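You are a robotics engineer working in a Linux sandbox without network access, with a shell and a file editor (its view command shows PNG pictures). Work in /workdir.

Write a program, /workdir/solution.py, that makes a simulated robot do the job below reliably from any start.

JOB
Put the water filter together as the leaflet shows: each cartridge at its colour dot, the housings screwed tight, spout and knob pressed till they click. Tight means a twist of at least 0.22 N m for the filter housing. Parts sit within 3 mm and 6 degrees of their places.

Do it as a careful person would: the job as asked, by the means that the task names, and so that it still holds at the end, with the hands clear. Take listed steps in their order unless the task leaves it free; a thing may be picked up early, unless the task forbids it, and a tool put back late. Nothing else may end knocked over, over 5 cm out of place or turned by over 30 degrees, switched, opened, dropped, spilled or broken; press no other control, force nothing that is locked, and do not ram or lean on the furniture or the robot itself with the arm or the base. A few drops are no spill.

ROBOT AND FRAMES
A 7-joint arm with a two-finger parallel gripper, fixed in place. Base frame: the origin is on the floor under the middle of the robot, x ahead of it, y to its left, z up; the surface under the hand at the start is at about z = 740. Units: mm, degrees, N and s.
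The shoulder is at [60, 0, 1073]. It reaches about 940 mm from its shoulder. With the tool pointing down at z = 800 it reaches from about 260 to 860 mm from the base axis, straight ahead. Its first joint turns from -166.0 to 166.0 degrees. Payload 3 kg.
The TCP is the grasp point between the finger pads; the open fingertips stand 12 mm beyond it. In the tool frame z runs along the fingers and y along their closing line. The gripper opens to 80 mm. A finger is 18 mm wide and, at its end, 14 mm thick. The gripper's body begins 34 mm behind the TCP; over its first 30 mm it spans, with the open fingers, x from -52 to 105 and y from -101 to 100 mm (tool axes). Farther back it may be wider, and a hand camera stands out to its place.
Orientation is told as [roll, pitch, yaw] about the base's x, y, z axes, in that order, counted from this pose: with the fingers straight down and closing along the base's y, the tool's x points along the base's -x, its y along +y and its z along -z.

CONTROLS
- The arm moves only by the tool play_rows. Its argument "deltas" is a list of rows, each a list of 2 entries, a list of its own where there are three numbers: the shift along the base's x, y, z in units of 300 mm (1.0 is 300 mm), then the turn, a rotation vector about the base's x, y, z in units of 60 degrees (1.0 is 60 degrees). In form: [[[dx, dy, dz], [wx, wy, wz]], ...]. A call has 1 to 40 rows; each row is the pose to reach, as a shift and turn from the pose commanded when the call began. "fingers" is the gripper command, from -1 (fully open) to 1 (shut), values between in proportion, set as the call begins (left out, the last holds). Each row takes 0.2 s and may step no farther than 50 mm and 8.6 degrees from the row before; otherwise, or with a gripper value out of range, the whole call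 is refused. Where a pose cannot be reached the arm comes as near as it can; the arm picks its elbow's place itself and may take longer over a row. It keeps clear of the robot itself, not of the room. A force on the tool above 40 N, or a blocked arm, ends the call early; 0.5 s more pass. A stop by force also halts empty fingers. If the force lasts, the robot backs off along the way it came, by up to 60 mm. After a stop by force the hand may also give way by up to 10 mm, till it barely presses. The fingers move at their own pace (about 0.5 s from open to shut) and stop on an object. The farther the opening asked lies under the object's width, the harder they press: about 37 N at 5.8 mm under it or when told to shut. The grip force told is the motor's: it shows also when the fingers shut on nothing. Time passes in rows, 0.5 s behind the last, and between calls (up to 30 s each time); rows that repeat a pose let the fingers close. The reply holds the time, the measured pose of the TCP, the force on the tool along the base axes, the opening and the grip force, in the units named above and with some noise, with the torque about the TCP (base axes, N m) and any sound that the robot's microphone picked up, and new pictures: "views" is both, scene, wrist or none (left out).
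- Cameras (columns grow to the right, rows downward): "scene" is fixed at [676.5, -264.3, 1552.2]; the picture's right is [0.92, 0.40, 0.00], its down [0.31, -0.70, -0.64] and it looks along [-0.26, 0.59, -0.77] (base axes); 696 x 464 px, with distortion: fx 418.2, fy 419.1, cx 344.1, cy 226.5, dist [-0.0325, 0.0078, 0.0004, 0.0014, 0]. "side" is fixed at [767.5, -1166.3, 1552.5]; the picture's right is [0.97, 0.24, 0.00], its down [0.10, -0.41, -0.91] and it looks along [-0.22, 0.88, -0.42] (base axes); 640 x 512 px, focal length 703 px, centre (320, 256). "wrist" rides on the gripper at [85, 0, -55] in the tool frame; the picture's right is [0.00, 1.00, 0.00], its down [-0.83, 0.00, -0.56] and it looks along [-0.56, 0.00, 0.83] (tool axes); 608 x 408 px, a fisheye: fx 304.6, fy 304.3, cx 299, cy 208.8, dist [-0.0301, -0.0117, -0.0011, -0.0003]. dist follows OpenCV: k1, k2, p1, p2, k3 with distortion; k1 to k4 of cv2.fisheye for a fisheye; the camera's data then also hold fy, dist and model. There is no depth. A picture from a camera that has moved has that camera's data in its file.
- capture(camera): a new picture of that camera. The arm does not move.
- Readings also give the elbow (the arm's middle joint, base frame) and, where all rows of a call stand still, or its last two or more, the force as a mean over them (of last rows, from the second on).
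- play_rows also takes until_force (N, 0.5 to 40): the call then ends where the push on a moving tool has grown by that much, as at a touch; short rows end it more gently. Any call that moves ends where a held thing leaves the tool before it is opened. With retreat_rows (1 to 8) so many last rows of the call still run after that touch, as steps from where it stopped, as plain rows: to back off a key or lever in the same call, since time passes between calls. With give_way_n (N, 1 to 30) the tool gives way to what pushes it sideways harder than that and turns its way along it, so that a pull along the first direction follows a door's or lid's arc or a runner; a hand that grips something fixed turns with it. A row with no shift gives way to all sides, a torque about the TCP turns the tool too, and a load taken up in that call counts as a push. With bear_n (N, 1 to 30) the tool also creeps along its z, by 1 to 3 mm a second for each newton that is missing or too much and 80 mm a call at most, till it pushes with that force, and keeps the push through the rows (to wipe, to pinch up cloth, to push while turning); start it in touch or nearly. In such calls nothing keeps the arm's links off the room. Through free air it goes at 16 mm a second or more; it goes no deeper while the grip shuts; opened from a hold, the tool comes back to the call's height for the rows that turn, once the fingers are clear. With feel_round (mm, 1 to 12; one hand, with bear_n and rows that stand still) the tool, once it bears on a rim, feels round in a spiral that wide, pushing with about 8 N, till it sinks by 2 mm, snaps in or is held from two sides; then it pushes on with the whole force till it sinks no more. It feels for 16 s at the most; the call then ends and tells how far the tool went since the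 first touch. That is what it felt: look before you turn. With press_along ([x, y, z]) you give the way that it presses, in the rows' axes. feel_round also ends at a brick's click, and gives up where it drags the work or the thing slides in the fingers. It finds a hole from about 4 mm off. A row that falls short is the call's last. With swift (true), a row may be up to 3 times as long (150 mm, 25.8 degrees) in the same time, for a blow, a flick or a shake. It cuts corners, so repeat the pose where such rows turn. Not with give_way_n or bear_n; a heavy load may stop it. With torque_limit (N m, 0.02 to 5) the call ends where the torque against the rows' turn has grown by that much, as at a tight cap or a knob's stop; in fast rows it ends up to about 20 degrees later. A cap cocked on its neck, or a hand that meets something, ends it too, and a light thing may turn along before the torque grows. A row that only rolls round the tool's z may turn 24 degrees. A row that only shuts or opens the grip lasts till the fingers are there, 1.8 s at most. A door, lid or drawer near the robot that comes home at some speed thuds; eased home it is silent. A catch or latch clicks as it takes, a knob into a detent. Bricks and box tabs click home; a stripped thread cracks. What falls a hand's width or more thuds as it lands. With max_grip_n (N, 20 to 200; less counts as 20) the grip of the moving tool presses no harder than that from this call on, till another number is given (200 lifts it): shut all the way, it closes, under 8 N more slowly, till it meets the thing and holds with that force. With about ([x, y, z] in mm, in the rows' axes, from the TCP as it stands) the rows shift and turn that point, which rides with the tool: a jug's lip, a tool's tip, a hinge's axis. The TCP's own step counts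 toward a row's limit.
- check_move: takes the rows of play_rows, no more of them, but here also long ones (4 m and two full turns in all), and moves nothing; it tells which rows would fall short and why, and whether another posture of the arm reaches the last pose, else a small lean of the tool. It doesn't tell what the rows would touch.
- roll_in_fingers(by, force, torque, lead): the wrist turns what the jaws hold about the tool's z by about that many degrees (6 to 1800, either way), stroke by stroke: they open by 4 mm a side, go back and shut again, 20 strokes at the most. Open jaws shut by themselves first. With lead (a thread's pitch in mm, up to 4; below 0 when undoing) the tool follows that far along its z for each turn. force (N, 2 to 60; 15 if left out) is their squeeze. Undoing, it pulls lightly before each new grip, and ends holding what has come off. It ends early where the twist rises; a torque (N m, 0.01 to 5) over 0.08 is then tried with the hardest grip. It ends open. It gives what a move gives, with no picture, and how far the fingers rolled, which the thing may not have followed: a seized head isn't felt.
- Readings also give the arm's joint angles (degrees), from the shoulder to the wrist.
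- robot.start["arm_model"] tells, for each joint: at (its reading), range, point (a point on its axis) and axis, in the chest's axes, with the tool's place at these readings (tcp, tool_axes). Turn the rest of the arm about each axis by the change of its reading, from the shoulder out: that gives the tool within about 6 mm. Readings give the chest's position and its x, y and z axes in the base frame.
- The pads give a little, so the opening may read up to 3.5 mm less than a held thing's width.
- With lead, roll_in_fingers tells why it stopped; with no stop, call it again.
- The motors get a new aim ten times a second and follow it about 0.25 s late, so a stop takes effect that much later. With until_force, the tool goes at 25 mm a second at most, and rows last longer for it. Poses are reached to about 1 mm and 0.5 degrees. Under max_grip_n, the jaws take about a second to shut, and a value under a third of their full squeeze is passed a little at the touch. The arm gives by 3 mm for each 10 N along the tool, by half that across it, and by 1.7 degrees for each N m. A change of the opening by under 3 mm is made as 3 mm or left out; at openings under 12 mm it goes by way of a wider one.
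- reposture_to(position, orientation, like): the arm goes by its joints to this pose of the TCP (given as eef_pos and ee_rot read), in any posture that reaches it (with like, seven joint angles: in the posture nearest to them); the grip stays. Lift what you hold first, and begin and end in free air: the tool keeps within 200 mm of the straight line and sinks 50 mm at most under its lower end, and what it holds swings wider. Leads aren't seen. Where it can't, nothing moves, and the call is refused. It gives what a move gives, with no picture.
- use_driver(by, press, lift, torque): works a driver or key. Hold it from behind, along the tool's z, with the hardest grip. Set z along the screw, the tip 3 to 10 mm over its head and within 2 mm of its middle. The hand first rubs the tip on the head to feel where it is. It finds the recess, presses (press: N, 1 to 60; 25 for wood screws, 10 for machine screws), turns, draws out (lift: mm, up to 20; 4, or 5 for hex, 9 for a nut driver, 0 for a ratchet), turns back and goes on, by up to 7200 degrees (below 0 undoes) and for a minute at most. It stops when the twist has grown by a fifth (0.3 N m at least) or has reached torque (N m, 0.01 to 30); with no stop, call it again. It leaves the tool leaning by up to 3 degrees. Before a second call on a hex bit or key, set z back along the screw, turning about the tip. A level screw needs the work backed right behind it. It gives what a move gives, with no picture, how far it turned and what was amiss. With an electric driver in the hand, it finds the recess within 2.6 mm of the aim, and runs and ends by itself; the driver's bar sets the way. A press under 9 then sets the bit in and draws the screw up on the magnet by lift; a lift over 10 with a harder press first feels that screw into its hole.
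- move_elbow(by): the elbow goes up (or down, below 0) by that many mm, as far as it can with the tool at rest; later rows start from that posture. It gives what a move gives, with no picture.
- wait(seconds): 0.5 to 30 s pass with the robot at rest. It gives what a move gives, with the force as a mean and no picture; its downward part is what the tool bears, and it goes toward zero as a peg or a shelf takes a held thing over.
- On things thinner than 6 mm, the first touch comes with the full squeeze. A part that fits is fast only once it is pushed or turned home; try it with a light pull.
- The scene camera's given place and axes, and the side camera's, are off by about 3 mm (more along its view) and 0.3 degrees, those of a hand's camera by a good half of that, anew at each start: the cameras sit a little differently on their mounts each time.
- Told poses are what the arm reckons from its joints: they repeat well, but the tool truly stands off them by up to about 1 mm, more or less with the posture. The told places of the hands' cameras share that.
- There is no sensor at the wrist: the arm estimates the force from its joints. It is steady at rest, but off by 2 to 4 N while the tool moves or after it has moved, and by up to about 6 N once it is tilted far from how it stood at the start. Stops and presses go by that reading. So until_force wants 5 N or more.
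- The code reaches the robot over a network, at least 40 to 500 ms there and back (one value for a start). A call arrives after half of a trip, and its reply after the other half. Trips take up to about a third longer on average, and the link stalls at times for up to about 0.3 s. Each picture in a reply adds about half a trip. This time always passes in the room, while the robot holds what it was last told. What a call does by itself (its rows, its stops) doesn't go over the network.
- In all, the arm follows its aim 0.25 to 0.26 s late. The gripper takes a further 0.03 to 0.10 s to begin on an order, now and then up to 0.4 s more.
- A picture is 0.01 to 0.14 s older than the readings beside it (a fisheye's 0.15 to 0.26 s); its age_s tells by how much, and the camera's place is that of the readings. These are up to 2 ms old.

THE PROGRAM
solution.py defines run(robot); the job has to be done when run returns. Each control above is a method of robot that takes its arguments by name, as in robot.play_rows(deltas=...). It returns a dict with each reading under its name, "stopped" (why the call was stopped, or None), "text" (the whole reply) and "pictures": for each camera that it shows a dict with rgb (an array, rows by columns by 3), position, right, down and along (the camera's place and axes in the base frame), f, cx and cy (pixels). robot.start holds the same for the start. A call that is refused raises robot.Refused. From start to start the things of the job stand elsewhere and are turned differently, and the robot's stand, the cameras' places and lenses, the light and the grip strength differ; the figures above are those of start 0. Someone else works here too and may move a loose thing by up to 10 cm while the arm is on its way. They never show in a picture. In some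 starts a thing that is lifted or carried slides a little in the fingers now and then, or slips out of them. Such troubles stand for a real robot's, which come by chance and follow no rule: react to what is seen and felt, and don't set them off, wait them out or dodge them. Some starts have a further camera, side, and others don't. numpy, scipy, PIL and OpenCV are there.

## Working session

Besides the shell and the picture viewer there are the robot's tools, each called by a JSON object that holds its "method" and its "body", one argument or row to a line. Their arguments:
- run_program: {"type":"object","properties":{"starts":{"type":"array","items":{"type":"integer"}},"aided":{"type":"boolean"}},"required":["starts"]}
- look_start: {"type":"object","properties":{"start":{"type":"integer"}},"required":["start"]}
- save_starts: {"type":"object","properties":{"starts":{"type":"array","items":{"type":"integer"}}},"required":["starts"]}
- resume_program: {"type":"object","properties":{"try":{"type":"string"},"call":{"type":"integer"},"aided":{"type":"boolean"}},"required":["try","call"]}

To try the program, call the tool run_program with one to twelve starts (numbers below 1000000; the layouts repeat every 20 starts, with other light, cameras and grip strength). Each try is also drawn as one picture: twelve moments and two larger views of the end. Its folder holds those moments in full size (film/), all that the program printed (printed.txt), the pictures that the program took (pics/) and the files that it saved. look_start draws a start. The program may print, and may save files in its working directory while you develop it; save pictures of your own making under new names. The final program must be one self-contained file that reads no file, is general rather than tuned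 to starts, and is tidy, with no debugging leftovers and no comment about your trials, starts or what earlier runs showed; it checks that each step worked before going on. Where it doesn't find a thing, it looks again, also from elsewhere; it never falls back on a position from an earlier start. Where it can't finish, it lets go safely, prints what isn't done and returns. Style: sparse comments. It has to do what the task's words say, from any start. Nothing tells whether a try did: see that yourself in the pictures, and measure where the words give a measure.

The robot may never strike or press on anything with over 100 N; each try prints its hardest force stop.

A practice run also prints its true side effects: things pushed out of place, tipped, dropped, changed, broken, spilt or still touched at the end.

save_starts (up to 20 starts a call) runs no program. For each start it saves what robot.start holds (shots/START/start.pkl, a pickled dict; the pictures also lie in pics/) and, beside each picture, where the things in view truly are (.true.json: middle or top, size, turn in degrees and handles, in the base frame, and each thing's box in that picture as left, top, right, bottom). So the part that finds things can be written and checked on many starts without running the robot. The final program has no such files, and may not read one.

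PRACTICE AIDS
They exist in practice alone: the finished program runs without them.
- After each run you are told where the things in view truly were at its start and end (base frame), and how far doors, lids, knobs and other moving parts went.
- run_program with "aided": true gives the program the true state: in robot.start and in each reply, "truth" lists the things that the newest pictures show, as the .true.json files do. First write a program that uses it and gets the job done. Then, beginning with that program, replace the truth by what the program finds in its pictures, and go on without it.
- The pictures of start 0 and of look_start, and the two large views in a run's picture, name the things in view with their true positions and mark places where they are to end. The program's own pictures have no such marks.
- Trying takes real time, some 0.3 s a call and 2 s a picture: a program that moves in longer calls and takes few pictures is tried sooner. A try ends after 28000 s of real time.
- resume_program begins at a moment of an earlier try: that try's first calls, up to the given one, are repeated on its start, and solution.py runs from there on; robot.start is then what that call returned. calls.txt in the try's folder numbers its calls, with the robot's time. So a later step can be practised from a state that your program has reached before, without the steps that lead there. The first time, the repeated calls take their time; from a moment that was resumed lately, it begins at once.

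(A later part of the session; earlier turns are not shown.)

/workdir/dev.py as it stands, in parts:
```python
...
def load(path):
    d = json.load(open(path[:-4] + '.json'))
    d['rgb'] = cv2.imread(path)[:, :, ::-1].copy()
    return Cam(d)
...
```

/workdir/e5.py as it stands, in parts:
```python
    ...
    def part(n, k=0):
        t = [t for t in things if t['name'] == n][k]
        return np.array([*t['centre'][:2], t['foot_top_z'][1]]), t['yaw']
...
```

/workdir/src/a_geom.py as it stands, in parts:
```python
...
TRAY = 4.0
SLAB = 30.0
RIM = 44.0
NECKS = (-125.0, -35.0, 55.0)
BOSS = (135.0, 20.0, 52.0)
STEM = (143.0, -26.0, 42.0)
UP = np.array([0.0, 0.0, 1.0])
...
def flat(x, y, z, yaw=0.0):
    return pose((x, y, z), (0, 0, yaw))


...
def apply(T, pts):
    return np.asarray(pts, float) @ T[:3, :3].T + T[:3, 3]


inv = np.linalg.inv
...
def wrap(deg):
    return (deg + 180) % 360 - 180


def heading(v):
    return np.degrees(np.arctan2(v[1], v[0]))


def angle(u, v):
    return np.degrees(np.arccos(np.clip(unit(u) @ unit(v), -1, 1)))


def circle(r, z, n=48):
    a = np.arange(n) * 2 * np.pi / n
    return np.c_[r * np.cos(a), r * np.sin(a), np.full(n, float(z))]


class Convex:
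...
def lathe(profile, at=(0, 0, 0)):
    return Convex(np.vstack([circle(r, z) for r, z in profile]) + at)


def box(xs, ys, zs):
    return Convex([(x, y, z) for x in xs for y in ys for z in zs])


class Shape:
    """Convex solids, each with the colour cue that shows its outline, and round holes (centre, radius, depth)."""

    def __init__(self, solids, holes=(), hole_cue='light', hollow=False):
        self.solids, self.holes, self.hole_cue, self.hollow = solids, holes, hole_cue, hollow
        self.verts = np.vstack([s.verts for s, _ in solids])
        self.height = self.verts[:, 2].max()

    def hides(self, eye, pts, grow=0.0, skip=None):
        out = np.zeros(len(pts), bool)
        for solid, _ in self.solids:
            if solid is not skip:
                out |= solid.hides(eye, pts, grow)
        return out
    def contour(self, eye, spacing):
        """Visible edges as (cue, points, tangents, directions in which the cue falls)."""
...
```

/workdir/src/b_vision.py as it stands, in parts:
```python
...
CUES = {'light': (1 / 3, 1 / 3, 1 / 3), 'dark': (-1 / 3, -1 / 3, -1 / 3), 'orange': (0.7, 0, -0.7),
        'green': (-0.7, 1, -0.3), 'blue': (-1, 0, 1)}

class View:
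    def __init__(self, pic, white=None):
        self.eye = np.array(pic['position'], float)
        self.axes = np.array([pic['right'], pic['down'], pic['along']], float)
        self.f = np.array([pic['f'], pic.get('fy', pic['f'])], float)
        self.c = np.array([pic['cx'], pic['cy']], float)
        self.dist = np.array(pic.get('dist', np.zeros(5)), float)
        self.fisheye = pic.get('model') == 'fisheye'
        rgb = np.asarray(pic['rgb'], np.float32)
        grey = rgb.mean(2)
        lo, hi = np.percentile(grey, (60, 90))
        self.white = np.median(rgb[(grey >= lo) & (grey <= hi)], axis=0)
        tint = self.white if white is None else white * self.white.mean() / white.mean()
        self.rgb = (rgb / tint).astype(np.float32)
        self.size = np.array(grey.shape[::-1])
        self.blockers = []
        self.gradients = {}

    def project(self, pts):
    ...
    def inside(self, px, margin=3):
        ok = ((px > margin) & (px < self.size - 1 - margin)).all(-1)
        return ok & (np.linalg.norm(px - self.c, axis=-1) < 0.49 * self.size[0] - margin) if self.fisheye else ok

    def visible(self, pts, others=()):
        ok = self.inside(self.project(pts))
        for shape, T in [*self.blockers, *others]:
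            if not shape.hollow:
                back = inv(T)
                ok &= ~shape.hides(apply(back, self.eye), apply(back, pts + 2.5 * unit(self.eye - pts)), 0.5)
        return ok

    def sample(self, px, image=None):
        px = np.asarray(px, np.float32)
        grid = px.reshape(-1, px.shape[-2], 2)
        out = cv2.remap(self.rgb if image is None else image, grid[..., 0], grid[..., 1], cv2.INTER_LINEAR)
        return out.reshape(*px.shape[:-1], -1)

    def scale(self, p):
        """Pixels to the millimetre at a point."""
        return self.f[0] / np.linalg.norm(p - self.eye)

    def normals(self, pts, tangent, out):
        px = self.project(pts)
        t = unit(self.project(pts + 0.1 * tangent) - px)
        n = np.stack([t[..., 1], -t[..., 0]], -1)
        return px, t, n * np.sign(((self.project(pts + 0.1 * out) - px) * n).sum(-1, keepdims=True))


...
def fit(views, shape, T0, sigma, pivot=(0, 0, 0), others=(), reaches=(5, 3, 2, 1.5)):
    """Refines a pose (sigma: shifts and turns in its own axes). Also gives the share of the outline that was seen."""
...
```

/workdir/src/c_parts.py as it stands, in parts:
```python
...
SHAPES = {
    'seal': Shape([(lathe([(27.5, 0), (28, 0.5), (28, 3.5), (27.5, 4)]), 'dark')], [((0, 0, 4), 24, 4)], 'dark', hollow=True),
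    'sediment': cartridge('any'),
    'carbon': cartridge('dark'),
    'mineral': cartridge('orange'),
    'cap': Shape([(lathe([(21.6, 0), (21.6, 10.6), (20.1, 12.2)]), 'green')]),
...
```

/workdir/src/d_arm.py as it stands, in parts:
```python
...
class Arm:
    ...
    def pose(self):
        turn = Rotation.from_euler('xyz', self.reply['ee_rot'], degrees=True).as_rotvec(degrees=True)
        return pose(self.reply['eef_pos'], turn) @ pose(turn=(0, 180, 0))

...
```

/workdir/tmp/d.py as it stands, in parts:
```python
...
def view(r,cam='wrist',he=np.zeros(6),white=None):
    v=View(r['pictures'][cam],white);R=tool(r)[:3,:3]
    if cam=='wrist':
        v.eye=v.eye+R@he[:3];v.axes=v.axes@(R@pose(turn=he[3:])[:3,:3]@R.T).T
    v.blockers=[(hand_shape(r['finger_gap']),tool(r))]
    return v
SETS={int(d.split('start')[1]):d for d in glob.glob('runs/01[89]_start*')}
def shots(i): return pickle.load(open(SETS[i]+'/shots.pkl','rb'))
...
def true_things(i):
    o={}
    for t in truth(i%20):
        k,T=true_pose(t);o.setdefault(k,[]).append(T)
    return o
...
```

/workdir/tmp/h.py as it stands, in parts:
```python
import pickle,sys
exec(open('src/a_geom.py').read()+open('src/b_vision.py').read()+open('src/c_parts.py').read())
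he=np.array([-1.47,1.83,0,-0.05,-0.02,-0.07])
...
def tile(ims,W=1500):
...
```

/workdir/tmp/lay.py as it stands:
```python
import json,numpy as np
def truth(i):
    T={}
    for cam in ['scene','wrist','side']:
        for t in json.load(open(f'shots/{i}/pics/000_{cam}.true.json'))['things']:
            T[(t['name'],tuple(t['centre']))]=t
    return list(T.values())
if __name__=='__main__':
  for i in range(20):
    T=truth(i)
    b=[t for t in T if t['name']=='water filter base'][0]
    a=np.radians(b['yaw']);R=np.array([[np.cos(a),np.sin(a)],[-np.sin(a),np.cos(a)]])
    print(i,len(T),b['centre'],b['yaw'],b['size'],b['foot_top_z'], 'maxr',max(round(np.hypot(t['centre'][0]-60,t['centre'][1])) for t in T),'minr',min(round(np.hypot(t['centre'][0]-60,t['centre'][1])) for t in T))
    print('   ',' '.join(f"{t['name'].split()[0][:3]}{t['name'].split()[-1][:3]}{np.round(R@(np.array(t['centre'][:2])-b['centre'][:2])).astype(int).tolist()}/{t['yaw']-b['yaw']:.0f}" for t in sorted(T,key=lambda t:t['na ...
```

View /workdir/tmp/a.jpg

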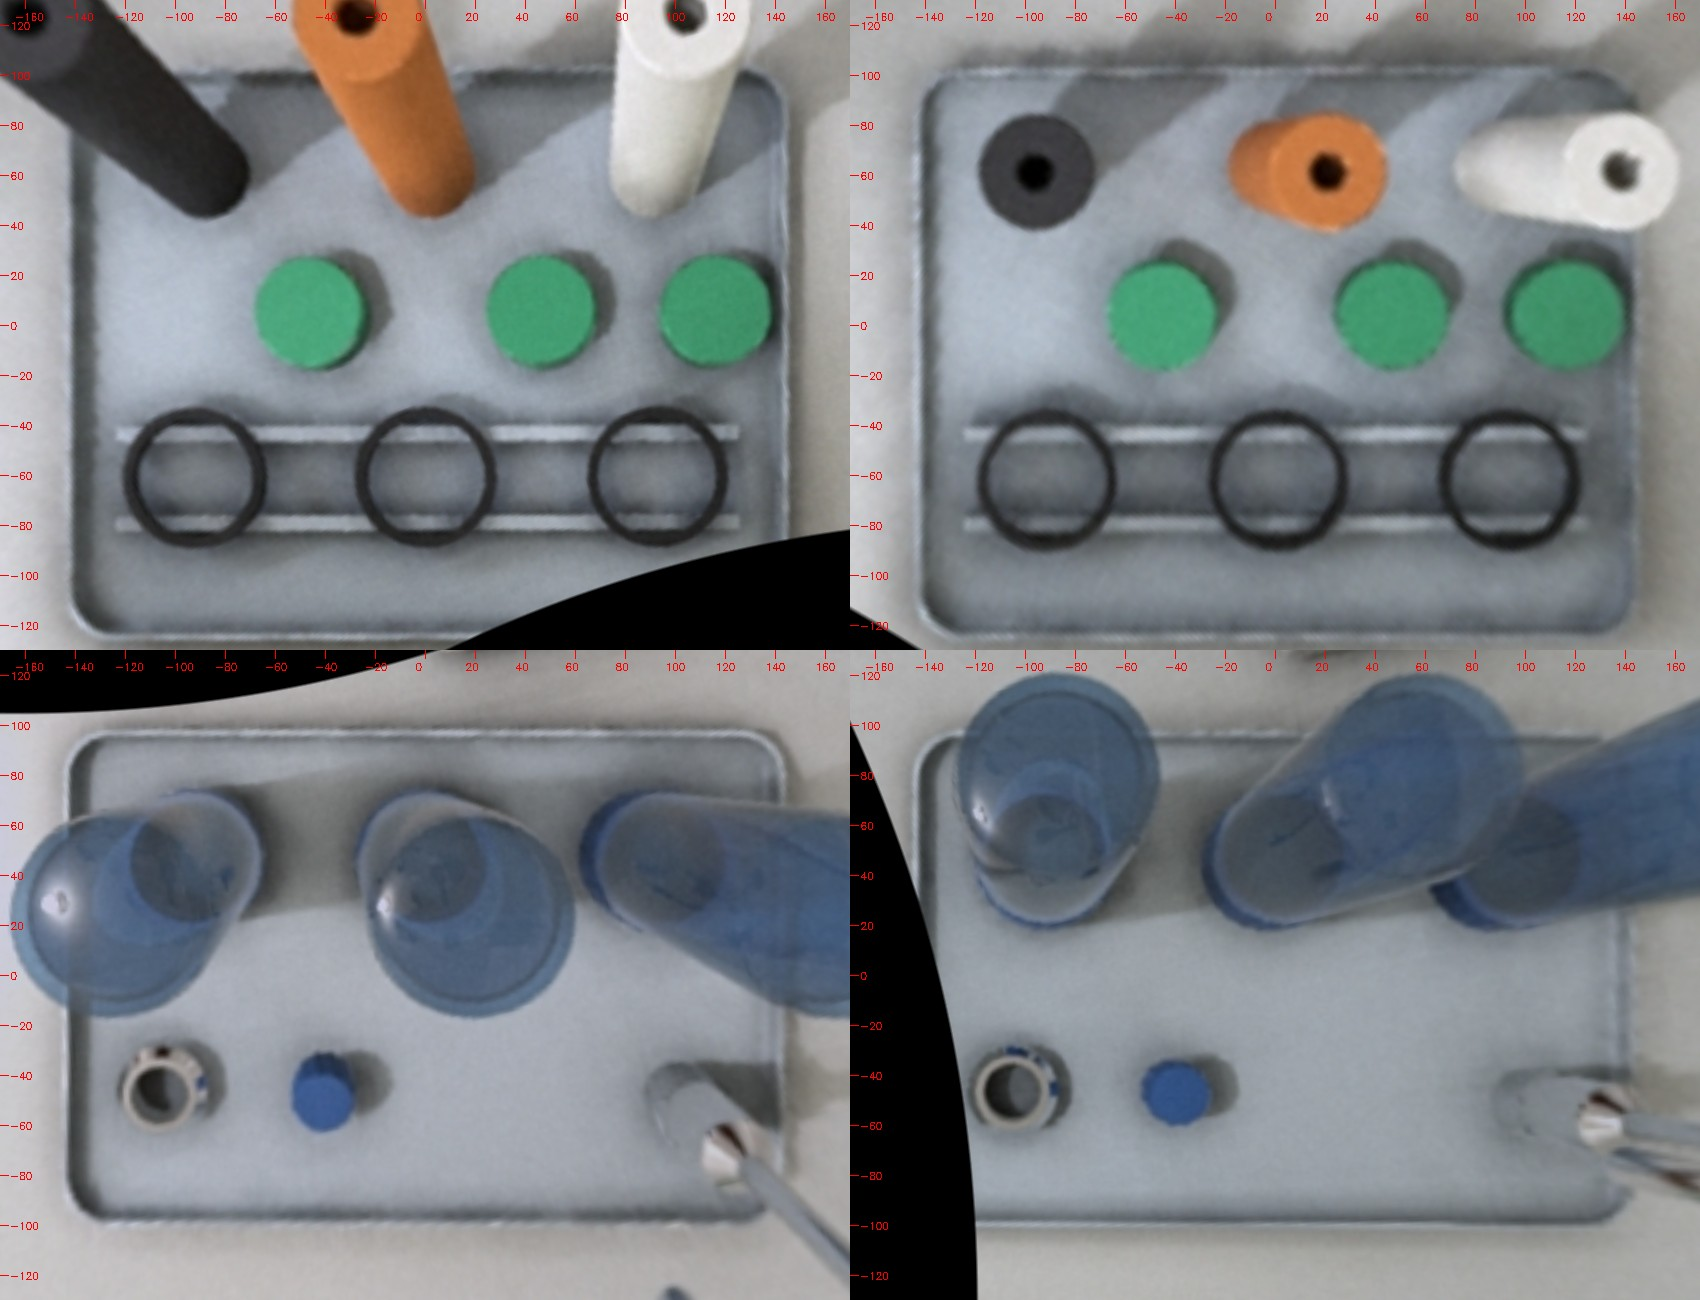

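```bash
cd /workdir; python - <<'E'
exec(open('tmp/d.py').read())
out={}
for i in SETS:
    S=shots(i);W=true_things(i)
    vs=[view(r) for t,r in S if t!='base']+[view(S[0][1],'scene')]
    w=np.median([v.white for v in vs[:3]],0)
    print(i,[tuple(v.white.round().astype(int).tolist()) for v in vs])
    for v in vs:
        for k,Ts in W.items():
            if k in('base','spout'): continue
            sh=SHAPES[k]
            for T in Ts:
                oth=[(SHAPES[k2],T2) for k2 in W if k2!='base' for T2 in W[k2] if T2 is not T]
                loc={'seal':circle(26,4,12),'trim':circle(14.5,11,12)}.get(k,circle(sh.verts[:,0].max()*.6,sh.height,12))
                P=apply(T,loc);ok=v.visible(P,oth)
                if ok.mean()<.9: continue
                c=np.median(v.sample(v.project(P[ok])),0)+.01
                out.setdefault(k,[]).append([np.log(c[0]/c[1]),np.log(c[2]/c[1]),np.log(c[1])])
        for k,P in (('trayL',apply(W['mineral'][0],[(-100,-60,0),(0,-165,0)])),('trayR',apply(W['knob'][0],[(50,0,0),(70,0,0)]))):
            if v.visible(P).all():
                c=np.median(v.sample(v.project(P)),0)+.01
                out.setdefault(k,[]).append([np.log(c[0]/c[1]),np.log(c[2]/c[1]),np.log(c[1])])
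for k,c in out.items(): print(k,len(c),np.percentile(c,(2,50,98),axis=0).T.round(2).tolist())
E
```

```text
17 [(171, 167, 149), (193, 188, 170), (226, 223, 204), (213, 213, 192), (227, 223, 203), (196, 191, 171), (174, 171, 152), (172, 168, 153)]
19 [(153, 151, 135), (170, 171, 157), (182, 184, 173), (184, 188, 175), (180, 183, 171), (169, 169, 154), (148, 146, 131), (183, 175, 154)]
2 [(161, 158, 142), (174, 171, 155), (139, 138, 119), (168, 167, 150), (170, 167, 151), (149, 145, 129), (140, 136, 120), (162, 161, 146)]
8 [(161, 157, 144), (172, 168, 154), (133, 133, 115), (159, 158, 144), (160, 156, 143), (147, 143, 131), (131, 128, 115), (143, 139, 126)]
6 [(153, 139, 120), (158, 146, 127), (170, 157, 139), (170, 160, 141), (174, 162, 143), (152, 140, 121), (141, 128, 109), (191, 180, 164)]
0 [(176, 172, 152), (195, 189, 168), (135, 135, 111), (163, 162, 143), (189, 184, 162), (154, 150, 129), (136, 132, 112), (166, 166, 150)]
13 [(140, 136, 121), (167, 166, 150), (169, 168, 154), (157, 158, 144), (183, 182, 166), (161, 159, 143), (161, 158, 140), (177, 171, 153)]
10 [(180, 174, 157), (192, 188, 170), (154, 151, 126), (194, 191, 172), (194, 188, 169), (176, 171, 152), (152, 146, 127), (156, 156, 142)]
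16 [(169, 165, 151), (169, 166, 154), (133, 133, 114), (172, 171, 157), (149, 145, 134), (137, 133, 120), (125, 121, 108), (158, 149, 135)]
11 [(161, 150, 132), (160, 148, 131), (145, 135, 112), (182, 172, 152), (171, 159, 141), (146, 135, 118), (130, 120, 104), (178, 173, 156)]
seal 140 [[-0.11, -0.04, 0.03], [-0.09, 0.01, 0.07], [-1.76, -1.26, -0.43]]
sediment 42 [[-0.01, 0.02, 0.03], [-0.08, -0.04, 0.0], [-0.39, 0.06, 0.29]]
cap 143 [[-0.89, -0.79, -0.45], [-0.39, -0.34, -0.23], [-0.61, -0.36, -0.02]]
carbon 34 [[-0.02, 0.01, 0.04], [-0.04, 0.03, 0.06], [-1.38, -1.08, -0.68]]
mineral 44 [[0.1, 0.5, 0.54], [-0.67, -0.62, -0.1], [-0.73, -0.48, -0.15]]
trayL 36 [[-0.07, -0.05, -0.03], [0.01, 0.04, 0.07], [-0.66, -0.19, 0.03]]
trayR 53 [[-0.35, -0.04, -0.02], [0.03, 0.04, 0.38], [-0.57, 0.01, 0.14]]
trim 43 [[-0.04, -0.0, 0.04], [-0.03, 0.01, 0.08], [-0.51, -0.24, -0.08]]
housing 149 [[-0.28, -0.21, -0.07], [0.07, 0.22, 0.33], [-0.73, -0.6, -0.05]]
knob 46 [[-0.5, -0.4, -0.17], [0.35, 0.45, 0.53], [-0.77, -0.65, -0.5]]
```

```bash
cd /workdir; python - <<'E'
s=open('src/a_geom.py').read()
s=s.replace('''    """Convex solids, each with the colour cue that shows its outline, and round holes (centre, radius, depth)."""

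    def __init__(self, solids, holes=(), hole_cue='light', hollow=False):
        self.solids, self.holes, self.hole_cue, self.hollow = solids, holes, hole_cue, hollow
''','''    """Convex solids, each with the cue that shows its outline, round holes (centre, radius, depth), and spots of a colour."""

    def __init__(self, solids, holes=(), hole_cue='light', hollow=False, colour=None, spots=()):
        self.solids, self.holes, self.hole_cue, self.hollow = solids, holes, hole_cue, hollow
        self.colour, self.spots = colour, spots
''')
open('src/a_geom.py','w').write(s)
s=open('src/b_vision.py').read()
s=s.replace('''

class View:''','''COLOURS = {'green': lambda r, b, v: (r < -0.4) & (b < -0.12),
           'orange': lambda r, b, v: (r > 0.3) & (b < -0.35) & (v > -1.1),
           'blue': lambda r, b, v: (b - r > 0.2) & (b > 0.05),
           'deep blue': lambda r, b, v: (b - r > 0.55) & (b > 0.25),
           'black': lambda r, b, v: (abs(r) < 0.2) & (abs(b) < 0.2) & (v < -0.62),
           'white': lambda r, b, v: (abs(r) < 0.1) & (abs(b + 0.05) < 0.1) & (v > -0.55),
           'grey': lambda r, b, v: (abs(r) < 0.15) & (abs(b) < 0.15),
           'slate': lambda r, b, v: (b - r > 0.035) & (b - r < 0.25)}


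class View:''')
s=s.replace("        self.gradients = {}\n","        self.fields = {}\n")
s=s.replace('''    def scale(self, p):''','''    def shows(self, colour, pts):
        r, g, b = np.moveaxis(np.log(self.sample(self.project(pts)) + 0.01), -1, 0)
        return COLOURS[colour](r - g, b - g, g)

    def field(self, cue, blur):
        """The direction in which a cue falls, saturated; for 'any', an edge's doubled angle."""
        if (cue, blur) not in self.fields:
            soft = cv2.GaussianBlur(np.log(self.rgb + 0.15), (0, 0), blur)
            dy, dx = np.array(np.gradient(soft, axis=(0, 1))) * -blur
            if cue == 'any':
                xx, xy, yy = (dx * dx).mean(2), (dx * dy).mean(2), (dy * dy).mean(2)
                field = np.dstack([xx - yy, 2 * xy]) / (xx + yy + 0.012 ** 2)[..., None]
            else:
                field = np.dstack([dx @ CUES[cue], dy @ CUES[cue]])
                field /= np.sqrt((field ** 2).sum(2, keepdims=True) + 0.012 ** 2)
            self.fields[cue, blur] = field.astype(np.float32)
        return self.fields[cue, blur]

    def scale(self, p):''')
s+='''

def likeness(views, shape, T, shifts, blur=1.5, others=()):
    """How well outline and colour agree with the pictures (0 to 1), at T moved by each shift."""
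    paint, weight = np.zeros((2, len(shifts)))
    if shape.colour:
        spots = apply(T, shape.spots) + shifts[:, None]
        for view in views:
            ok = view.visible(spots.reshape(-1, 3), others).reshape(spots.shape[:2])
            paint += (ok & view.shows(shape.colour, spots)).mean(1)
            weight += ok.mean(1)
    paint = np.clip(paint / np.maximum(weight, 0.3) / 0.6, 0, 1) if shape.colour else paint + 1
    if paint.max() < 0.5:
        return 0 * paint
    total, weight = np.zeros((2, len(shifts)))
    for view in views:
        if not view.inside(view.project(apply(T, shape.verts[::5]))).any():
            continue
        parts = shape.contour(apply(inv(T), view.eye), shape.reach / 9)
        count = sum(len(part[1]) for part in parts)
        for cue, local, tangent, out in parts:
            pts = apply(T, local)
            keep = view.visible(pts, others)
            if keep.any():
                n = view.normals(pts[keep], tangent[keep] @ T[:3, :3].T, out[keep] @ T[:3, :3].T)[2]
                if cue == 'any':
                    n = np.c_[n[:, 0] ** 2 - n[:, 1] ** 2, 2 * n[:, 0] * n[:, 1]]
                px = view.project(pts[keep] + shifts[:, None])
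                ok = view.inside(px)
                total += (ok * (view.sample(px, view.field(cue, blur)) * n).sum(2)).sum(1) / count
                weight += ok.sum(1) / count
    return paint * total / np.maximum(weight, 0.6)


def square(reach, step):
    line = np.arange(-reach, reach + 1e-6, step)
    return np.array([(x, y, 0) for x in line for y in line])


def search(views, shape, places, yaws=(0,), blur=1.5, others=()):
    """Ranks upright poses at the given places, best first, as (likeness, pose)."""
    cells = np.unique(np.floor((places - places.min(0)) / max(50, shape.reach)), axis=0, return_inverse=True)[1].ravel()
    found = []
    for cell in range(cells.max() + 1):
        group = places[cells == cell]
        middle = group.mean(0)
        for yaw in yaws:
            scores = likeness(views, shape, flat(*middle, yaw), group - middle, blur, others)
            found.append((scores.max(), flat(*group[scores.argmax()], yaw)))
    return sorted(found, key=lambda f: -f[0])
'''
open('src/b_vision.py','w').write(s)
s=open('src/a_geom.py').read()
s=s.replace("        self.height = self.verts[:, 2].max()\n","""        self.height = self.verts[:, 2].max()
        self.reach = np.linalg.norm(np.ptp(self.verts, axis=0)) / 2
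""")
open('src/a_geom.py','w').write(s)
E
cat > src/c_parts.py <<'E'


# ---------------------------------------------------------------- the parts

def pipe(a, b, r):
    a, b = np.array(a, float), np.array(b, float)
    turn = Rotation.align_vectors([b - a], [UP])[0].as_matrix()
    ring = circle(r, 0, 16) @ turn.T
    return Convex(np.vstack([a + ring, b + ring]))


def cartridge(cue, colour):
    return Shape([(lathe([(17.5, 0), (18.5, 1), (18.5, 98.5), (17, 100)]), cue)], [((0, 0, 100), 6.0, 0)],
                 colour=colour, spots=circle(12, 100, 5))


def tray(length, width):
    corners = square(1, 2) * (length / 2 - 16, width / 2 - 16, 0)
    rim = Convex(np.vstack([c + circle(16, z, 16) for c in corners for z in (11, 12)]))
    return Shape([(rim, 'blue')], hollow=True, colour='slate', spots=square(1, 1) * (length / 2 - 20, width / 2 - 20, 0) + (0, 0, TRAY))


GOOSENECK = [(0, 0, 54)] + [(27 - 27 * np.cos(a), 0, 131 + 27 * np.sin(a)) for a in np.linspace(0, np.pi, 7)] + [(54, 0, 114)]
SHAPES = {
    'seal': Shape([(lathe([(27.5, 0), (28, 0.5), (28, 3.5), (27.5, 4)]), 'dark')], [((0, 0, 4), 24, 4)], 'dark',
                  hollow=True, colour='black', spots=circle(26, 3, 8)),
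    'sediment': cartridge('any', 'white'),
    'carbon': cartridge('dark', 'black'),
    'mineral': cartridge('orange', 'orange'),
    'cap': Shape([(lathe([(21.6, 0), (21.6, 10.6), (20.1, 12.2)]), 'green')], colour='green', spots=circle(13, 12, 5)),
    'housing': Shape([(lathe([(28.4, 0), (28.4, 18)]), 'blue'), (lathe([(27.3, 17), (26.6, 117), (21.5, 122.5)]), 'any')],
                     colour='blue', spots=circle(14, 122, 5)),
    'knob': Shape([(lathe([(12.7, 0), (12.7, 17.5), (11.2, 19)]), 'blue')], colour='deep blue', spots=circle(6, 19, 5)),
    'trim': Shape([(lathe([(17.8, 0), (17.8, 7.8), (14.2, 12)]), 'any')], [((0, 0, 12), 11.6, 0)], 'any',
                  colour='grey', spots=circle(13, 12, 6)),
    'spout': Shape([(lathe([(13, 16), (13, 46), (5, 54)]), 'any')]
                   + [(pipe(a, b, 5), 'any') for a, b in zip(GOOSENECK, GOOSENECK[1:])]),
    'cartridge tray': tray(288, 228),
    'housing tray': tray(288, 197),
}
BASE = Shape([(lathe([(3.4, SLAB), (3.4, STEM[2] - 1.5), (2.2, STEM[2])], (*STEM[:2], 0)), 'orange')],
             [((x, 0, RIM), 19.9, 0) for x in NECKS] + [(BOSS, 6.4, 0)], hollow=True)


def hand_shape(gap):
    g = gap / 2
    solids = [box((-10, 10), (s * (g - 1), s * (g + 15)), (-12, 12.5)) for s in (1, -1)]
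    solids += [box((-12, 12), (s * g, s * (g + 28)), (-34, -12)) for s in (1, -1)]
    return Shape([(s, None) for s in solids + [box((-28, 28), (-101, 101), (-100, -35))]])
E
cat > tmp/t2.py <<'E'
exec(open('tmp/d.py').read())
def tops(found,n,sep):
    o=[]
    for s,T in found:
        if all(np.linalg.norm(T[:2,3]-U[:2,3])>sep for _,U in o): o.append((s,T))
        if len(o)>=n: break
    return o
for i in list(SETS)[:int(sys.argv[1])]:
    S=shots(i);W=true_things(i)
    vs=[view(r) for t,r in S[:3]]
    w=np.median([v.white for v in vs],0)
    vs=[view(r,white=w) for t,r in S[:3]]
    line=[]
    for k in sys.argv[2:]:
        Ts=W[k];t0=time.time()
        if k in('cap','housing'):
            P=square(900,5)+(60,0,744);r=np.hypot(P[:,0]-60,P[:,1]);P=P[(r>220)&(r<850)&(P[:,0]>-100)]
        else:
            P=square(250,3)+np.mean([T[:3,3] for T in Ts],0)+(1,1.5,0)
        oth=[(SHAPES[k2],T2) for k2 in ('housing','carbon','mineral','sediment') if k in('seal','knob','trim') for T2 in W[k2]]
        f=tops(search(vs,SHAPES[k],P,others=oth),len(Ts)+2,20)
        d=[min(np.linalg.norm(T[:2,3]-U[:2,3]) for U in Ts) for s,T in f]
        line.append(f"{k} "+' '.join(f"{s:.2f}{'*' if e<6 else ''}" for (s,T),e in zip(f,d))+f" ({time.time()-t0:.0f}s)")
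    print(i,' | '.join(line),flush=True)
E
python tmp/t2.py 4 cap housing carbon mineral sediment seal knob trim
```

```text
17 cap 0.99* 0.99* 0.98* 0.14 0.00 (1s) | housing 0.84* 0.80* 0.77* 0.20 0.19 (1s) | carbon 0.98* 0.46 0.37 (1s) | mineral 0.99* 0.37 0.32 (0s) | sediment 0.79* 0.40 0.34 (1s) | seal 0.94* 0.92* 0.78* 0.31 0.24 (1s) | knob 0.99* 0.49 0.49 (1s) | trim 0.73* 0.65 0.58 (1s)
19 cap 0.97* 0.88* 0.82* 0.34 0.00 (1s) | housing 0.94* 0.79* 0.76* 0.28 0.27 (1s) | carbon 0.98* 0.56 0.39 (1s) | mineral 0.98 0.37 0.35 (0s) | sediment 0.73* 0.65 0.44 (1s) | seal 0.80* 0.69* 0.44* 0.23 0.22 (1s) | knob 0.61 0.61 0.50 (1s) | trim 0.77* 0.60 0.56 (1s)
2 cap 0.99* 0.99* 0.99* 0.21 0.19 (1s) | housing 0.76* 0.73* 0.62* 0.21 0.11 (1s) | carbon 0.98* 0.54 0.47 (0s) | mineral 0.99* 0.43 0.42 (0s) | sediment 0.67* 0.55 0.45 (1s) | seal 0.89* 0.88* 0.85* 0.37 0.32 (1s) | knob 0.97* 0.77 0.69 (1s) | trim 0.67* 0.61 0.55 (1s)
8 cap 0.99* 0.98* 0.98* 0.28 0.22 (1s) | housing 0.83* 0.77* 0.71* 0.33 0.29 (1s) | carbon 0.98* 0.37 0.37 (0s) | mineral 0.99* 0.43 0.35 (0s) | sediment 0.58 0.55 0.49 (1s) | seal 0.91* 0.84* 0.82* 0.44 0.43 (1s) | knob 0.98* 0.87 0.85 (1s) | trim 0.71* 0.58 0.55 (2s)
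```

```bash
cd /workdir; cat > tmp/t3.py <<'E'
exec(open('tmp/d.py').read())
def tops(found,n,sep):
    o=[]
    for s,T in found:
        if all(np.linalg.norm(T[:2,3]-U[:2,3])>sep for _,U in o): o.append((s,T))
        if len(o)>=n: break
    return o
for i in list(SETS):
    S=shots(i);W=true_things(i)
    vs=[view(r) for t,r in S[:3]]
    w=np.median([v.white for v in vs],0)
    line=[]
    for k in sys.argv[2:]:
        side='right' if k in('housing','knob','trim','spout') else 'left'
        vs=[view(r,white=w) for t,r in S if t==side or (t=='sweep' and sys.argv[1]=='all')]
        if sys.argv[1]=='one': vs=vs[:1] if side=='right' else vs[1:]
        Ts=W[k];t0=time.time()
        P=square(200,2)+np.mean([T[:3,3] for T in Ts],0)+(1,1,0)
        oth=[(SHAPES[k2],T2) for k2 in ('housing','carbon','mineral','sediment') if k in('seal','knob','trim') for T2 in W[k2]]
        f=tops(search(vs,SHAPES[k],P,others=oth),len(Ts)+1,20)
        d=[min(np.linalg.norm(T[:2,3]-U[:2,3]) for U in Ts) for s,T in f]
        q=[np.mean([fit([v],SHAPES[k],T,[2,2,.5,0,0,0],others=oth,reaches=(3,2,1.5))[1] for v in vs[-2:]]) for s,T in f]
        line.append(f"{k} "+' '.join(f"{s:.2f}/{qq:.2f}{'*' if e<6 else ''}" for (s,T),e,qq in zip(f,d,q)))
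    print(i,' | '.join(line),flush=True)
E
python tmp/t3.py all sediment knob trim seal housing > tmp/o1 & python tmp/t3.py one sediment knob trim seal housing > tmp/o2; wait; cat tmp/o1 tmp/o2
```

```text
17 sediment 0.79/0.89* 0.35/0.53 | knob 0.98/0.54* 0.52/0.23 | trim 0.65/0.55* 0.60/0.34 | seal 0.82/0.43* 0.76/0.69* 0.72/0.87* 0.17/0.16 | housing 0.73/0.74* 0.72/0.74* 0.70/0.59* 0.22/0.14
19 sediment 0.73/0.91* 0.41/0.49 | knob 0.87/0.51* 0.54/0.38 | trim 0.64/0.69* 0.62/0.24 | seal 0.81/0.87* 0.74/0.89* 0.72/0.86* 0.26/0.17 | housing 0.75/0.73* 0.72/0.76* 0.68/0.51* 0.27/0.22
2 sediment 0.78/0.90* 0.41/0.37 | knob 0.99/0.52* 0.79/0.04 | trim 0.68/0.84* 0.59/0.49 | seal 0.94/0.93* 0.92/0.88* 0.92/0.87* 0.49/0.30 | housing 0.77/0.84* 0.76/0.71* 0.72/0.80* 0.13/0.14
8 sediment 0.77/0.93* 0.42/0.73 | knob 0.98/0.49* 0.81/0.26 | trim 0.69/0.54* 0.60/0.56 | seal 0.92/0.89* 0.91/0.94* 0.90/0.91* 0.42/0.32 | housing 0.82/0.75* 0.78/0.74* 0.75/0.73* 0.17/0.16
6 sediment 0.78/0.87* 0.37/0.50 | knob 0.98/0.51* 0.56/0.13 | trim 0.62/0.32 0.62/0.25 | seal 0.89/0.93* 0.88/0.86* 0.85/0.86* 0.43/0.35 | housing 0.82/0.85* 0.73/0.72* 0.71/0.72* 0.24/0.27
0 sediment 0.75/0.79* 0.49/0.32 | knob 0.98/0.42* 0.61/0.00 | trim 0.66/0.60* 0.61/0.36 | seal 0.76/0.86* 0.75/0.87* 0.64/0.85* 0.43/0.25 | housing 0.77/0.70* 0.70/0.68* 0.68/0.60* 0.20/0.11
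13 sediment 0.79/0.89* 0.35/0.29 | knob 0.99/0.45* 0.42/0.02 | trim 0.63/0.48* 0.59/0.28 | seal 0.87/0.86* 0.83/0.88* 0.83/0.86* 0.30/0.25 | housing 0.84/0.65* 0.83/0.80* 0.82/0.68* 0.31/0.21
10 sediment 0.75/0.83* 0.41/0.68 | knob 0.98/0.46* 0.85/0.18 | trim 0.65/0.83* 0.61/0.00 | seal 0.80/0.94* 0.78/0.90* 0.76/0.87* 0.42/0.31 | housing 0.83/0.80* 0.69/0.75* 0.69/0.68* 0.15/0.17
16 sediment 0.79/0.87* 0.52/0.66 | knob 0.98/0.47* 0.76/0.19 | trim 0.73/0.63* 0.60/0.31 | seal 0.89/0.94* 0.88/0.87* 0.83/0.91* 0.28/0.37 | housing 0.80/0.74* 0.74/0.72* 0.73/0.75* 0.17/0.17
11 sediment 0.66/0.89* 0.47/0.69 | knob 0.98/0.48* 0.73/0.00 | trim 0.63/0.65* 0.58/0.14 | seal 0.69/0.86* 0.68/0.59* 0.60/0.66* 0.36/0.20 | housing 0.76/0.78* 0.69/0.65* 0.65/0.76* 0.17/0.08
17 sediment 0.88/0.92* 0.58/0.60 | knob 0.99/0.69* 0.41/0.12 | trim 0.65/0.68* 0.57/0.44 | seal 0.95/0.87* 0.92/0.88* 0.91/0.86* 0.43/0.36 | housing 0.85/0.82* 0.83/0.74* 0.79/0.90* 0.29/0.35
19 sediment 0.85/0.89* 0.61/0.54 | knob 0.99/0.69* 0.46/0.08 | trim 0.68/0.78* 0.55/0.38 | seal 0.97/0.85* 0.96/0.86* 0.96/0.85* 0.64/0.38 | housing 0.87/0.76* 0.81/0.84* 0.80/0.76* 0.28/0.27
2 sediment 0.84/0.94* 0.60/0.54 | knob 0.99/0.48* 0.36/0.27 | trim 0.69/0.50* 0.65/0.40 | seal 0.96/0.87* 0.95/0.86* 0.92/0.86* 0.54/0.38 | housing 0.89/0.77* 0.80/0.78* 0.78/0.84* 0.39/0.24
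8 sediment 0.83/0.95* 0.58/0.43 | knob 0.99/0.48* 0.47/0.09 | trim 0.69/0.59 0.55/0.39 | seal 0.98/0.86* 0.95/0.85* 0.92/0.87* 0.50/0.35 | housing 0.86/0.77* 0.85/0.85* 0.80/0.82* 0.40/0.12
6 sediment 0.85/0.89* 0.58/0.55 | knob 0.99/0.62* 0.32/0.12 | trim 0.68/0.81* 0.57/0.30 | seal 0.96/0.86* 0.94/0.84* 0.90/0.85* 0.48/0.37 | housing 0.83/0.83* 0.83/0.82* 0.81/0.82* 0.27/0.31
0 sediment 0.73/0.68* 0.58/0.37 | knob 0.99/0.43* 0.23/0.13 | trim 0.74/0.59* 0.58/0.27 | seal 0.95/0.85* 0.93/0.85* 0.92/0.84* 0.54/0.32 | housing 0.82/0.68* 0.81/0.87* 0.81/0.70* 0.39/0.14
13 sediment 0.86/0.90* 0.62/0.46 | knob 0.99/0.46* 0.35/0.00 | trim 0.73/0.56* 0.58/0.32 | seal 0.96/0.84* 0.90/0.86* 0.88/0.86* 0.52/0.31 | housing 0.86/0.73* 0.83/0.88* 0.82/0.66* 0.36/0.22
10 sediment 0.75/0.74* 0.59/0.50 | knob 0.99/0.50* 0.21/0.20 | trim 0.71/0.73* 0.52/0.39 | seal 0.94/0.86* 0.94/0.87* 0.90/0.87* 0.49/0.31 | housing 0.85/0.78* 0.83/0.73* 0.82/0.89* 0.37/0.11
16 sediment 0.82/0.86* 0.60/0.56 | knob 0.99/0.46* 0.32/0.17 | trim 0.69/0.59* 0.56/0.32 | seal 0.97/0.86* 0.97/0.87* 0.93/0.87* 0.36/0.34 | housing 0.88/0.80* 0.86/0.73* 0.85/0.89* 0.42/0.23
11 sediment 0.89/0.94* 0.56/0.51 | knob 0.98/0.43* 0.22/0.02 | trim 0.71/0.77* 0.52/0.34 | seal 0.94/0.84* 0.92/0.86* 0.91/0.85* 0.26/0.33 | housing 0.84/0.74* 0.82/0.73* 0.81/0.87* 0.36/0.26
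```

```bash
cd /workdir; python - <<'E'
exec(open('tmp/d.py').read())
ims=[]
for k in ('trim','knob'):
  for j in (3,4):
    for i in SETS:
        S=shots(i);W=true_things(i);v=view(S[j][1]);T=W[k][0]
        c=v.project(T[:3,3]+[0,0,8]).round().astype(int)
        im=cv2.copyMakeBorder((v.rgb*170).clip(0,255).astype(np.uint8)[...,::-1],40,40,40,40,0)[c[1]+12:c[1]+68,c[0]+12:c[0]+68]
        ims.append(cv2.resize(im,(180,180),interpolation=cv2.INTER_CUBIC))
cv2.imwrite('tmp/a.jpg',tile(ims,1800),[1,90])
E
```

```text
(no output)
```

View /workdir/tmp/a.jpg

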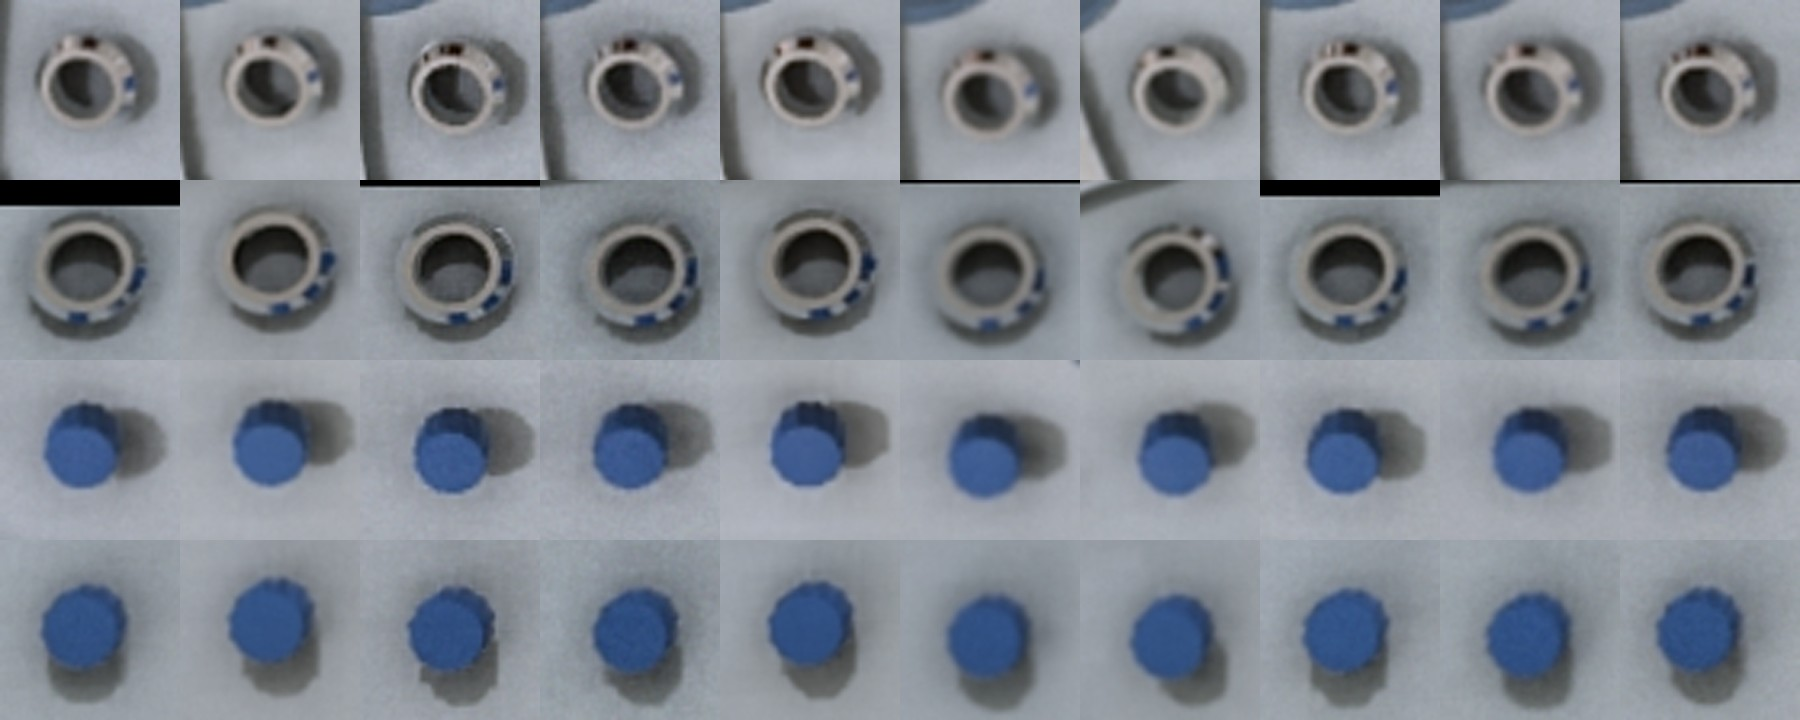

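```bash
cd /workdir; python - <<'E'
s=open('src/c_parts.py').read()
s=s.replace("""(14.2, 12)]), 'any')], [((0, 0, 12), 11.6, 0)], 'any',""","""(14.2, 12)]), None)], [((0, 0, 12), 11.6, 0)],""")
open('src/c_parts.py','w').write(s)
E
python tmp/t3.py all trim > tmp/o1 & python tmp/t3.py one trim > tmp/o2; wait; paste tmp/o1 tmp/o2
cat > tmp/t4.py <<'E'
exec(open('tmp/d.py').read())
L=pickle.load(open('tmp/leaf.pkl','rb'))
def err(T,U): return np.r_[apply(inv(U),T[:3,3])[:2],wrap(heading(T[:,0])-heading(U[:,0]))].round(1).tolist()
LEAF=Shape([(Convex([(x,y+d,z) for x in(-205,205) for y,z in((0,0),(134,274)) for d in(0,1)]),'any')])
for i in list(SETS):
    S=shots(i);W=true_things(i)
    vs=[view(r) for t,r in S[:3]]
    w=np.median([v.white for v in vs],0)
    sw=[view(r,white=w) for t,r in S[:3]]
    lv=[view(r,white=w) for t,r in S if t=='left'];rv=[view(r,white=w) for t,r in S if t=='right']
    caps=np.mean([T[:3,3] for T in W['cap']],0);hs=np.mean([T[:3,3] for T in W['housing']],0)
    line=[]
    t0=time.time()
    mid=(caps+hs)/2;mid[2]=740
    f=search(sw,BASE,mid+square(150,5),heading(hs-caps)+np.arange(-40,41,3),blur=2.5)
    T,q=fit(sw,BASE,f[0][1],[3,3,0,0,0,2])
    f2=[s for s,U in f if np.linalg.norm(U[:2,3]-T[:2,3])>20]
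    line.append(f'base {f[0][0]:.2f} {f2[0]:.2f} {err(T,W["base"][0])} {q:.2f} {time.time()-t0:.0f}s')
    B=T
    tall=[(SHAPES[k2],T2) for k2 in ('housing','carbon','mineral','sediment') for T2 in W[k2]]
    for k,c,U,vs in (('cartridge tray',caps,W['mineral'][0]@pose((0,-73,-4)),lv),('housing tray',hs,W['knob'][0]@pose((40,47,-4)),rv)):
        t0=time.time();c=np.r_[c[:2],740]
        f=search(sw+vs,SHAPES[k],c+square(80,5),np.arange(0,180,4),blur=2.5,others=tall)
        T,q=fit(sw+vs,SHAPES[k],f[0][1],[3,3,0,0,0,2],others=tall)
        f2=[s for s,V in f if np.linalg.norm(V[:2,3]-T[:2,3])>20 or abs(wrap(2*(heading(V[:,0])-heading(T[:,0]))))>20]
        line.append(f'{k[:4]} {f[0][0]:.2f} {f2[0]:.2f} {err(T,U)} {q:.2f} {time.time()-t0:.0f}s')
    t0=time.time();U=W['spout'][0]
    f=search(rv,SHAPES['spout'],U[:3,3]+(1,1,0)+square(10,2),np.arange(0,360,6),others=tall)
    T,q=fit(rv,SHAPES['spout'],f[0][1],[3,3,0,0,0,5],others=tall)
    f2=[s for s,V in f if abs(wrap((heading(V[:,0])-heading(T[:,0]))))>20]
    line.append(f'spout {f[0][0]:.2f} {f2[0]:.2f} {err(T,U)} {q:.2f} {time.time()-t0:.0f}s')
    t0=time.time();U=flat(*L[i][:2],740,L[i][2])
    vs=sw+[view(S[0][1],'scene'),view(S[6][1],white=w)]
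    f=search(vs,LEAF,apply(B,square(160,7)+(60,200,0)),heading(B[:,0])+np.arange(-36,37,3),blur=3,others=tall)
    T,q=fit(vs,LEAF,f[0][1],[5,5,0,0,0,2],others=tall)
    f2=[s for s,V in f if np.linalg.norm(V[:2,3]-T[:2,3])>30]
    line.append(f'leaf {f[0][0]:.2f} {f2[0]:.2f} {err(T,U)} {q:.2f} {time.time()-t0:.0f}s')
    print(i,' | '.join(line),flush=True)
E
python tmp/t4.py
```

```text
17 trim 0.97/1.00* 0.79/0.00	17 trim 0.99/1.00* 0.81/0.60
19 trim 0.88/0.00 0.85/0.19	19 trim 0.98/1.00* 0.81/0.68
2 trim 0.96/1.00* 0.90/0.00	2 trim 0.98/1.00* 0.86/0.39
8 trim 0.94/0.98* 0.86/0.00	8 trim 0.93/1.00* 0.85/0.45
6 trim 0.92/1.00* 0.82/0.26	6 trim 1.00/1.00* 0.80/0.69
0 trim 0.93/0.67* 0.90/0.14	0 trim 0.99/0.71* 0.89/0.40
13 trim 0.93/0.73* 0.91/0.21	13 trim 0.99/0.80* 0.85/0.70
10 trim 0.93/1.00* 0.84/0.20	10 trim 0.99/1.00* 0.83/0.42
16 trim 0.97/0.91* 0.87/0.00	16 trim 0.99/1.00* 0.88/0.26
11 trim 0.89/0.00 0.88/1.00*	11 trim 0.99/1.00* 0.87/0.42
17 base 0.91 0.65 [1.4, -2.8, -0.3] 0.77 12s | cart 0.72 0.36 [0.0, -4.4, 179.7] 0.39 4s | hous 0.75 0.41 [-2.4, -1.8, -0.0] 0.32 4s | spout 0.54 0.53 [-1.9, 3.6, 133.5] 0.55 1s | leaf 0.79 0.45 [0.6, -2.8, -1.4] 0.63 2s
19 base 0.87 0.57 [-2.3, -4.4, 0.4] 0.63 12s | cart 0.68 0.33 [-3.0, -2.8, 0.2] 0.34 4s | hous 0.73 0.57 [-3.0, 1.9, 0.1] 0.24 4s | spout 0.53 0.43 [-3.4, 1.3, -2.0] 0.45 1s | leaf 0.70 0.44 [1.8, -9.1, -2.0] 0.49 1s
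2 base 0.93 0.56 [0.1, -0.4, -0.1] 0.95 19s | cart 0.74 0.40 [-1.3, -2.8, -0.1] 0.49 4s | hous 0.76 0.37 [0.0, -2.3, 0.1] 0.43 5s | spout 0.48 0.42 [-0.7, -0.7, 0.3] 0.72 1s | leaf 0.75 0.41 [-5.8, 4.3, -1.7] 0.62 1s
8 base 0.93 0.51 [-1.6, -0.7, 0.0] 0.91 19s | cart 0.73 0.47 [-1.0, -1.2, 0.7] 0.50 4s | hous 0.79 0.41 [-1.4, 0.9, 0.4] 0.39 5s | spout 0.57 0.44 [-0.8, -1.4, 0.1] 0.65 1s | leaf 0.70 0.40 [2.3, -7.9, 0.5] 0.57 1s
6 base 0.95 0.61 [-0.5, -3.2, 0.3] 0.88 11s | cart 0.67 0.36 [-1.8, -3.1, -179.8] 0.54 4s | hous 0.74 0.58 [-1.9, 0.4, 0.0] 0.47 4s | spout 0.53 0.43 [-1.4, 0.3, -0.1] 0.51 1s | leaf 0.76 0.40 [-2.8, -9.0, -1.3] 0.63 1s
0 base 0.95 0.52 [0.5, -0.6, -0.4] 0.66 16s | cart 0.72 0.42 [0.8, -3.9, -0.1] 0.32 4s | hous 0.77 0.39 [-1.0, -3.0, -0.1] 0.30 4s | spout 0.43 0.40 [1.9, 0.1, -0.4] 0.50 1s | leaf 0.73 0.36 [-6.1, 8.0, -0.9] 0.66 1s
13 base 0.91 0.52 [-0.6, 0.2, 0.3] 0.71 14s | cart 0.73 0.37 [-1.3, -2.3, 0.4] 0.41 4s | hous 0.80 0.34 [1.1, -1.6, 0.4] 0.32 4s | spout 0.59 0.40 [-1.7, -0.9, 0.3] 0.61 1s | leaf 0.81 0.53 [-5.0, -0.6, -1.3] 0.66 1s
10 base 0.95 0.62 [2.8, -0.6, -0.1] 0.84 15s | cart 0.72 0.42 [0.0, -3.8, -0.7] 0.41 4s | hous 0.76 0.37 [-2.9, -3.7, -0.2] 0.28 5s | spout 0.50 0.46 [-1.2, 2.7, -3.5] 0.54 1s | leaf 0.67 0.49 [-4.6, -6.6, -1.5] 0.56 1s
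16 base 0.91 0.53 [-0.5, -0.8, -0.5] 0.70 18s | cart 0.75 0.42 [0.6, -2.7, -0.0] 0.35 4s | hous 0.77 0.38 [-1.4, -0.3, 0.1] 0.27 5s | spout 0.51 0.43 [-0.3, -0.8, -2.9] 0.52 1s | leaf 0.71 0.46 [14.4, 8.8, -1.4] 0.63 1s
11 base 0.88 0.52 [3.8, -2.5, 0.4] 0.65 20s | cart 0.75 0.42 [-1.1, -6.3, 0.2] 0.39 4s | hous 0.78 0.41 [-2.6, -1.8, -0.2] 0.33 5s | spout 0.51 0.43 [-0.1, 4.1, -3.1] 0.49 1s | leaf 0.63 0.46 [-1.6, 0.5, -2.2] 0.62 1s
```

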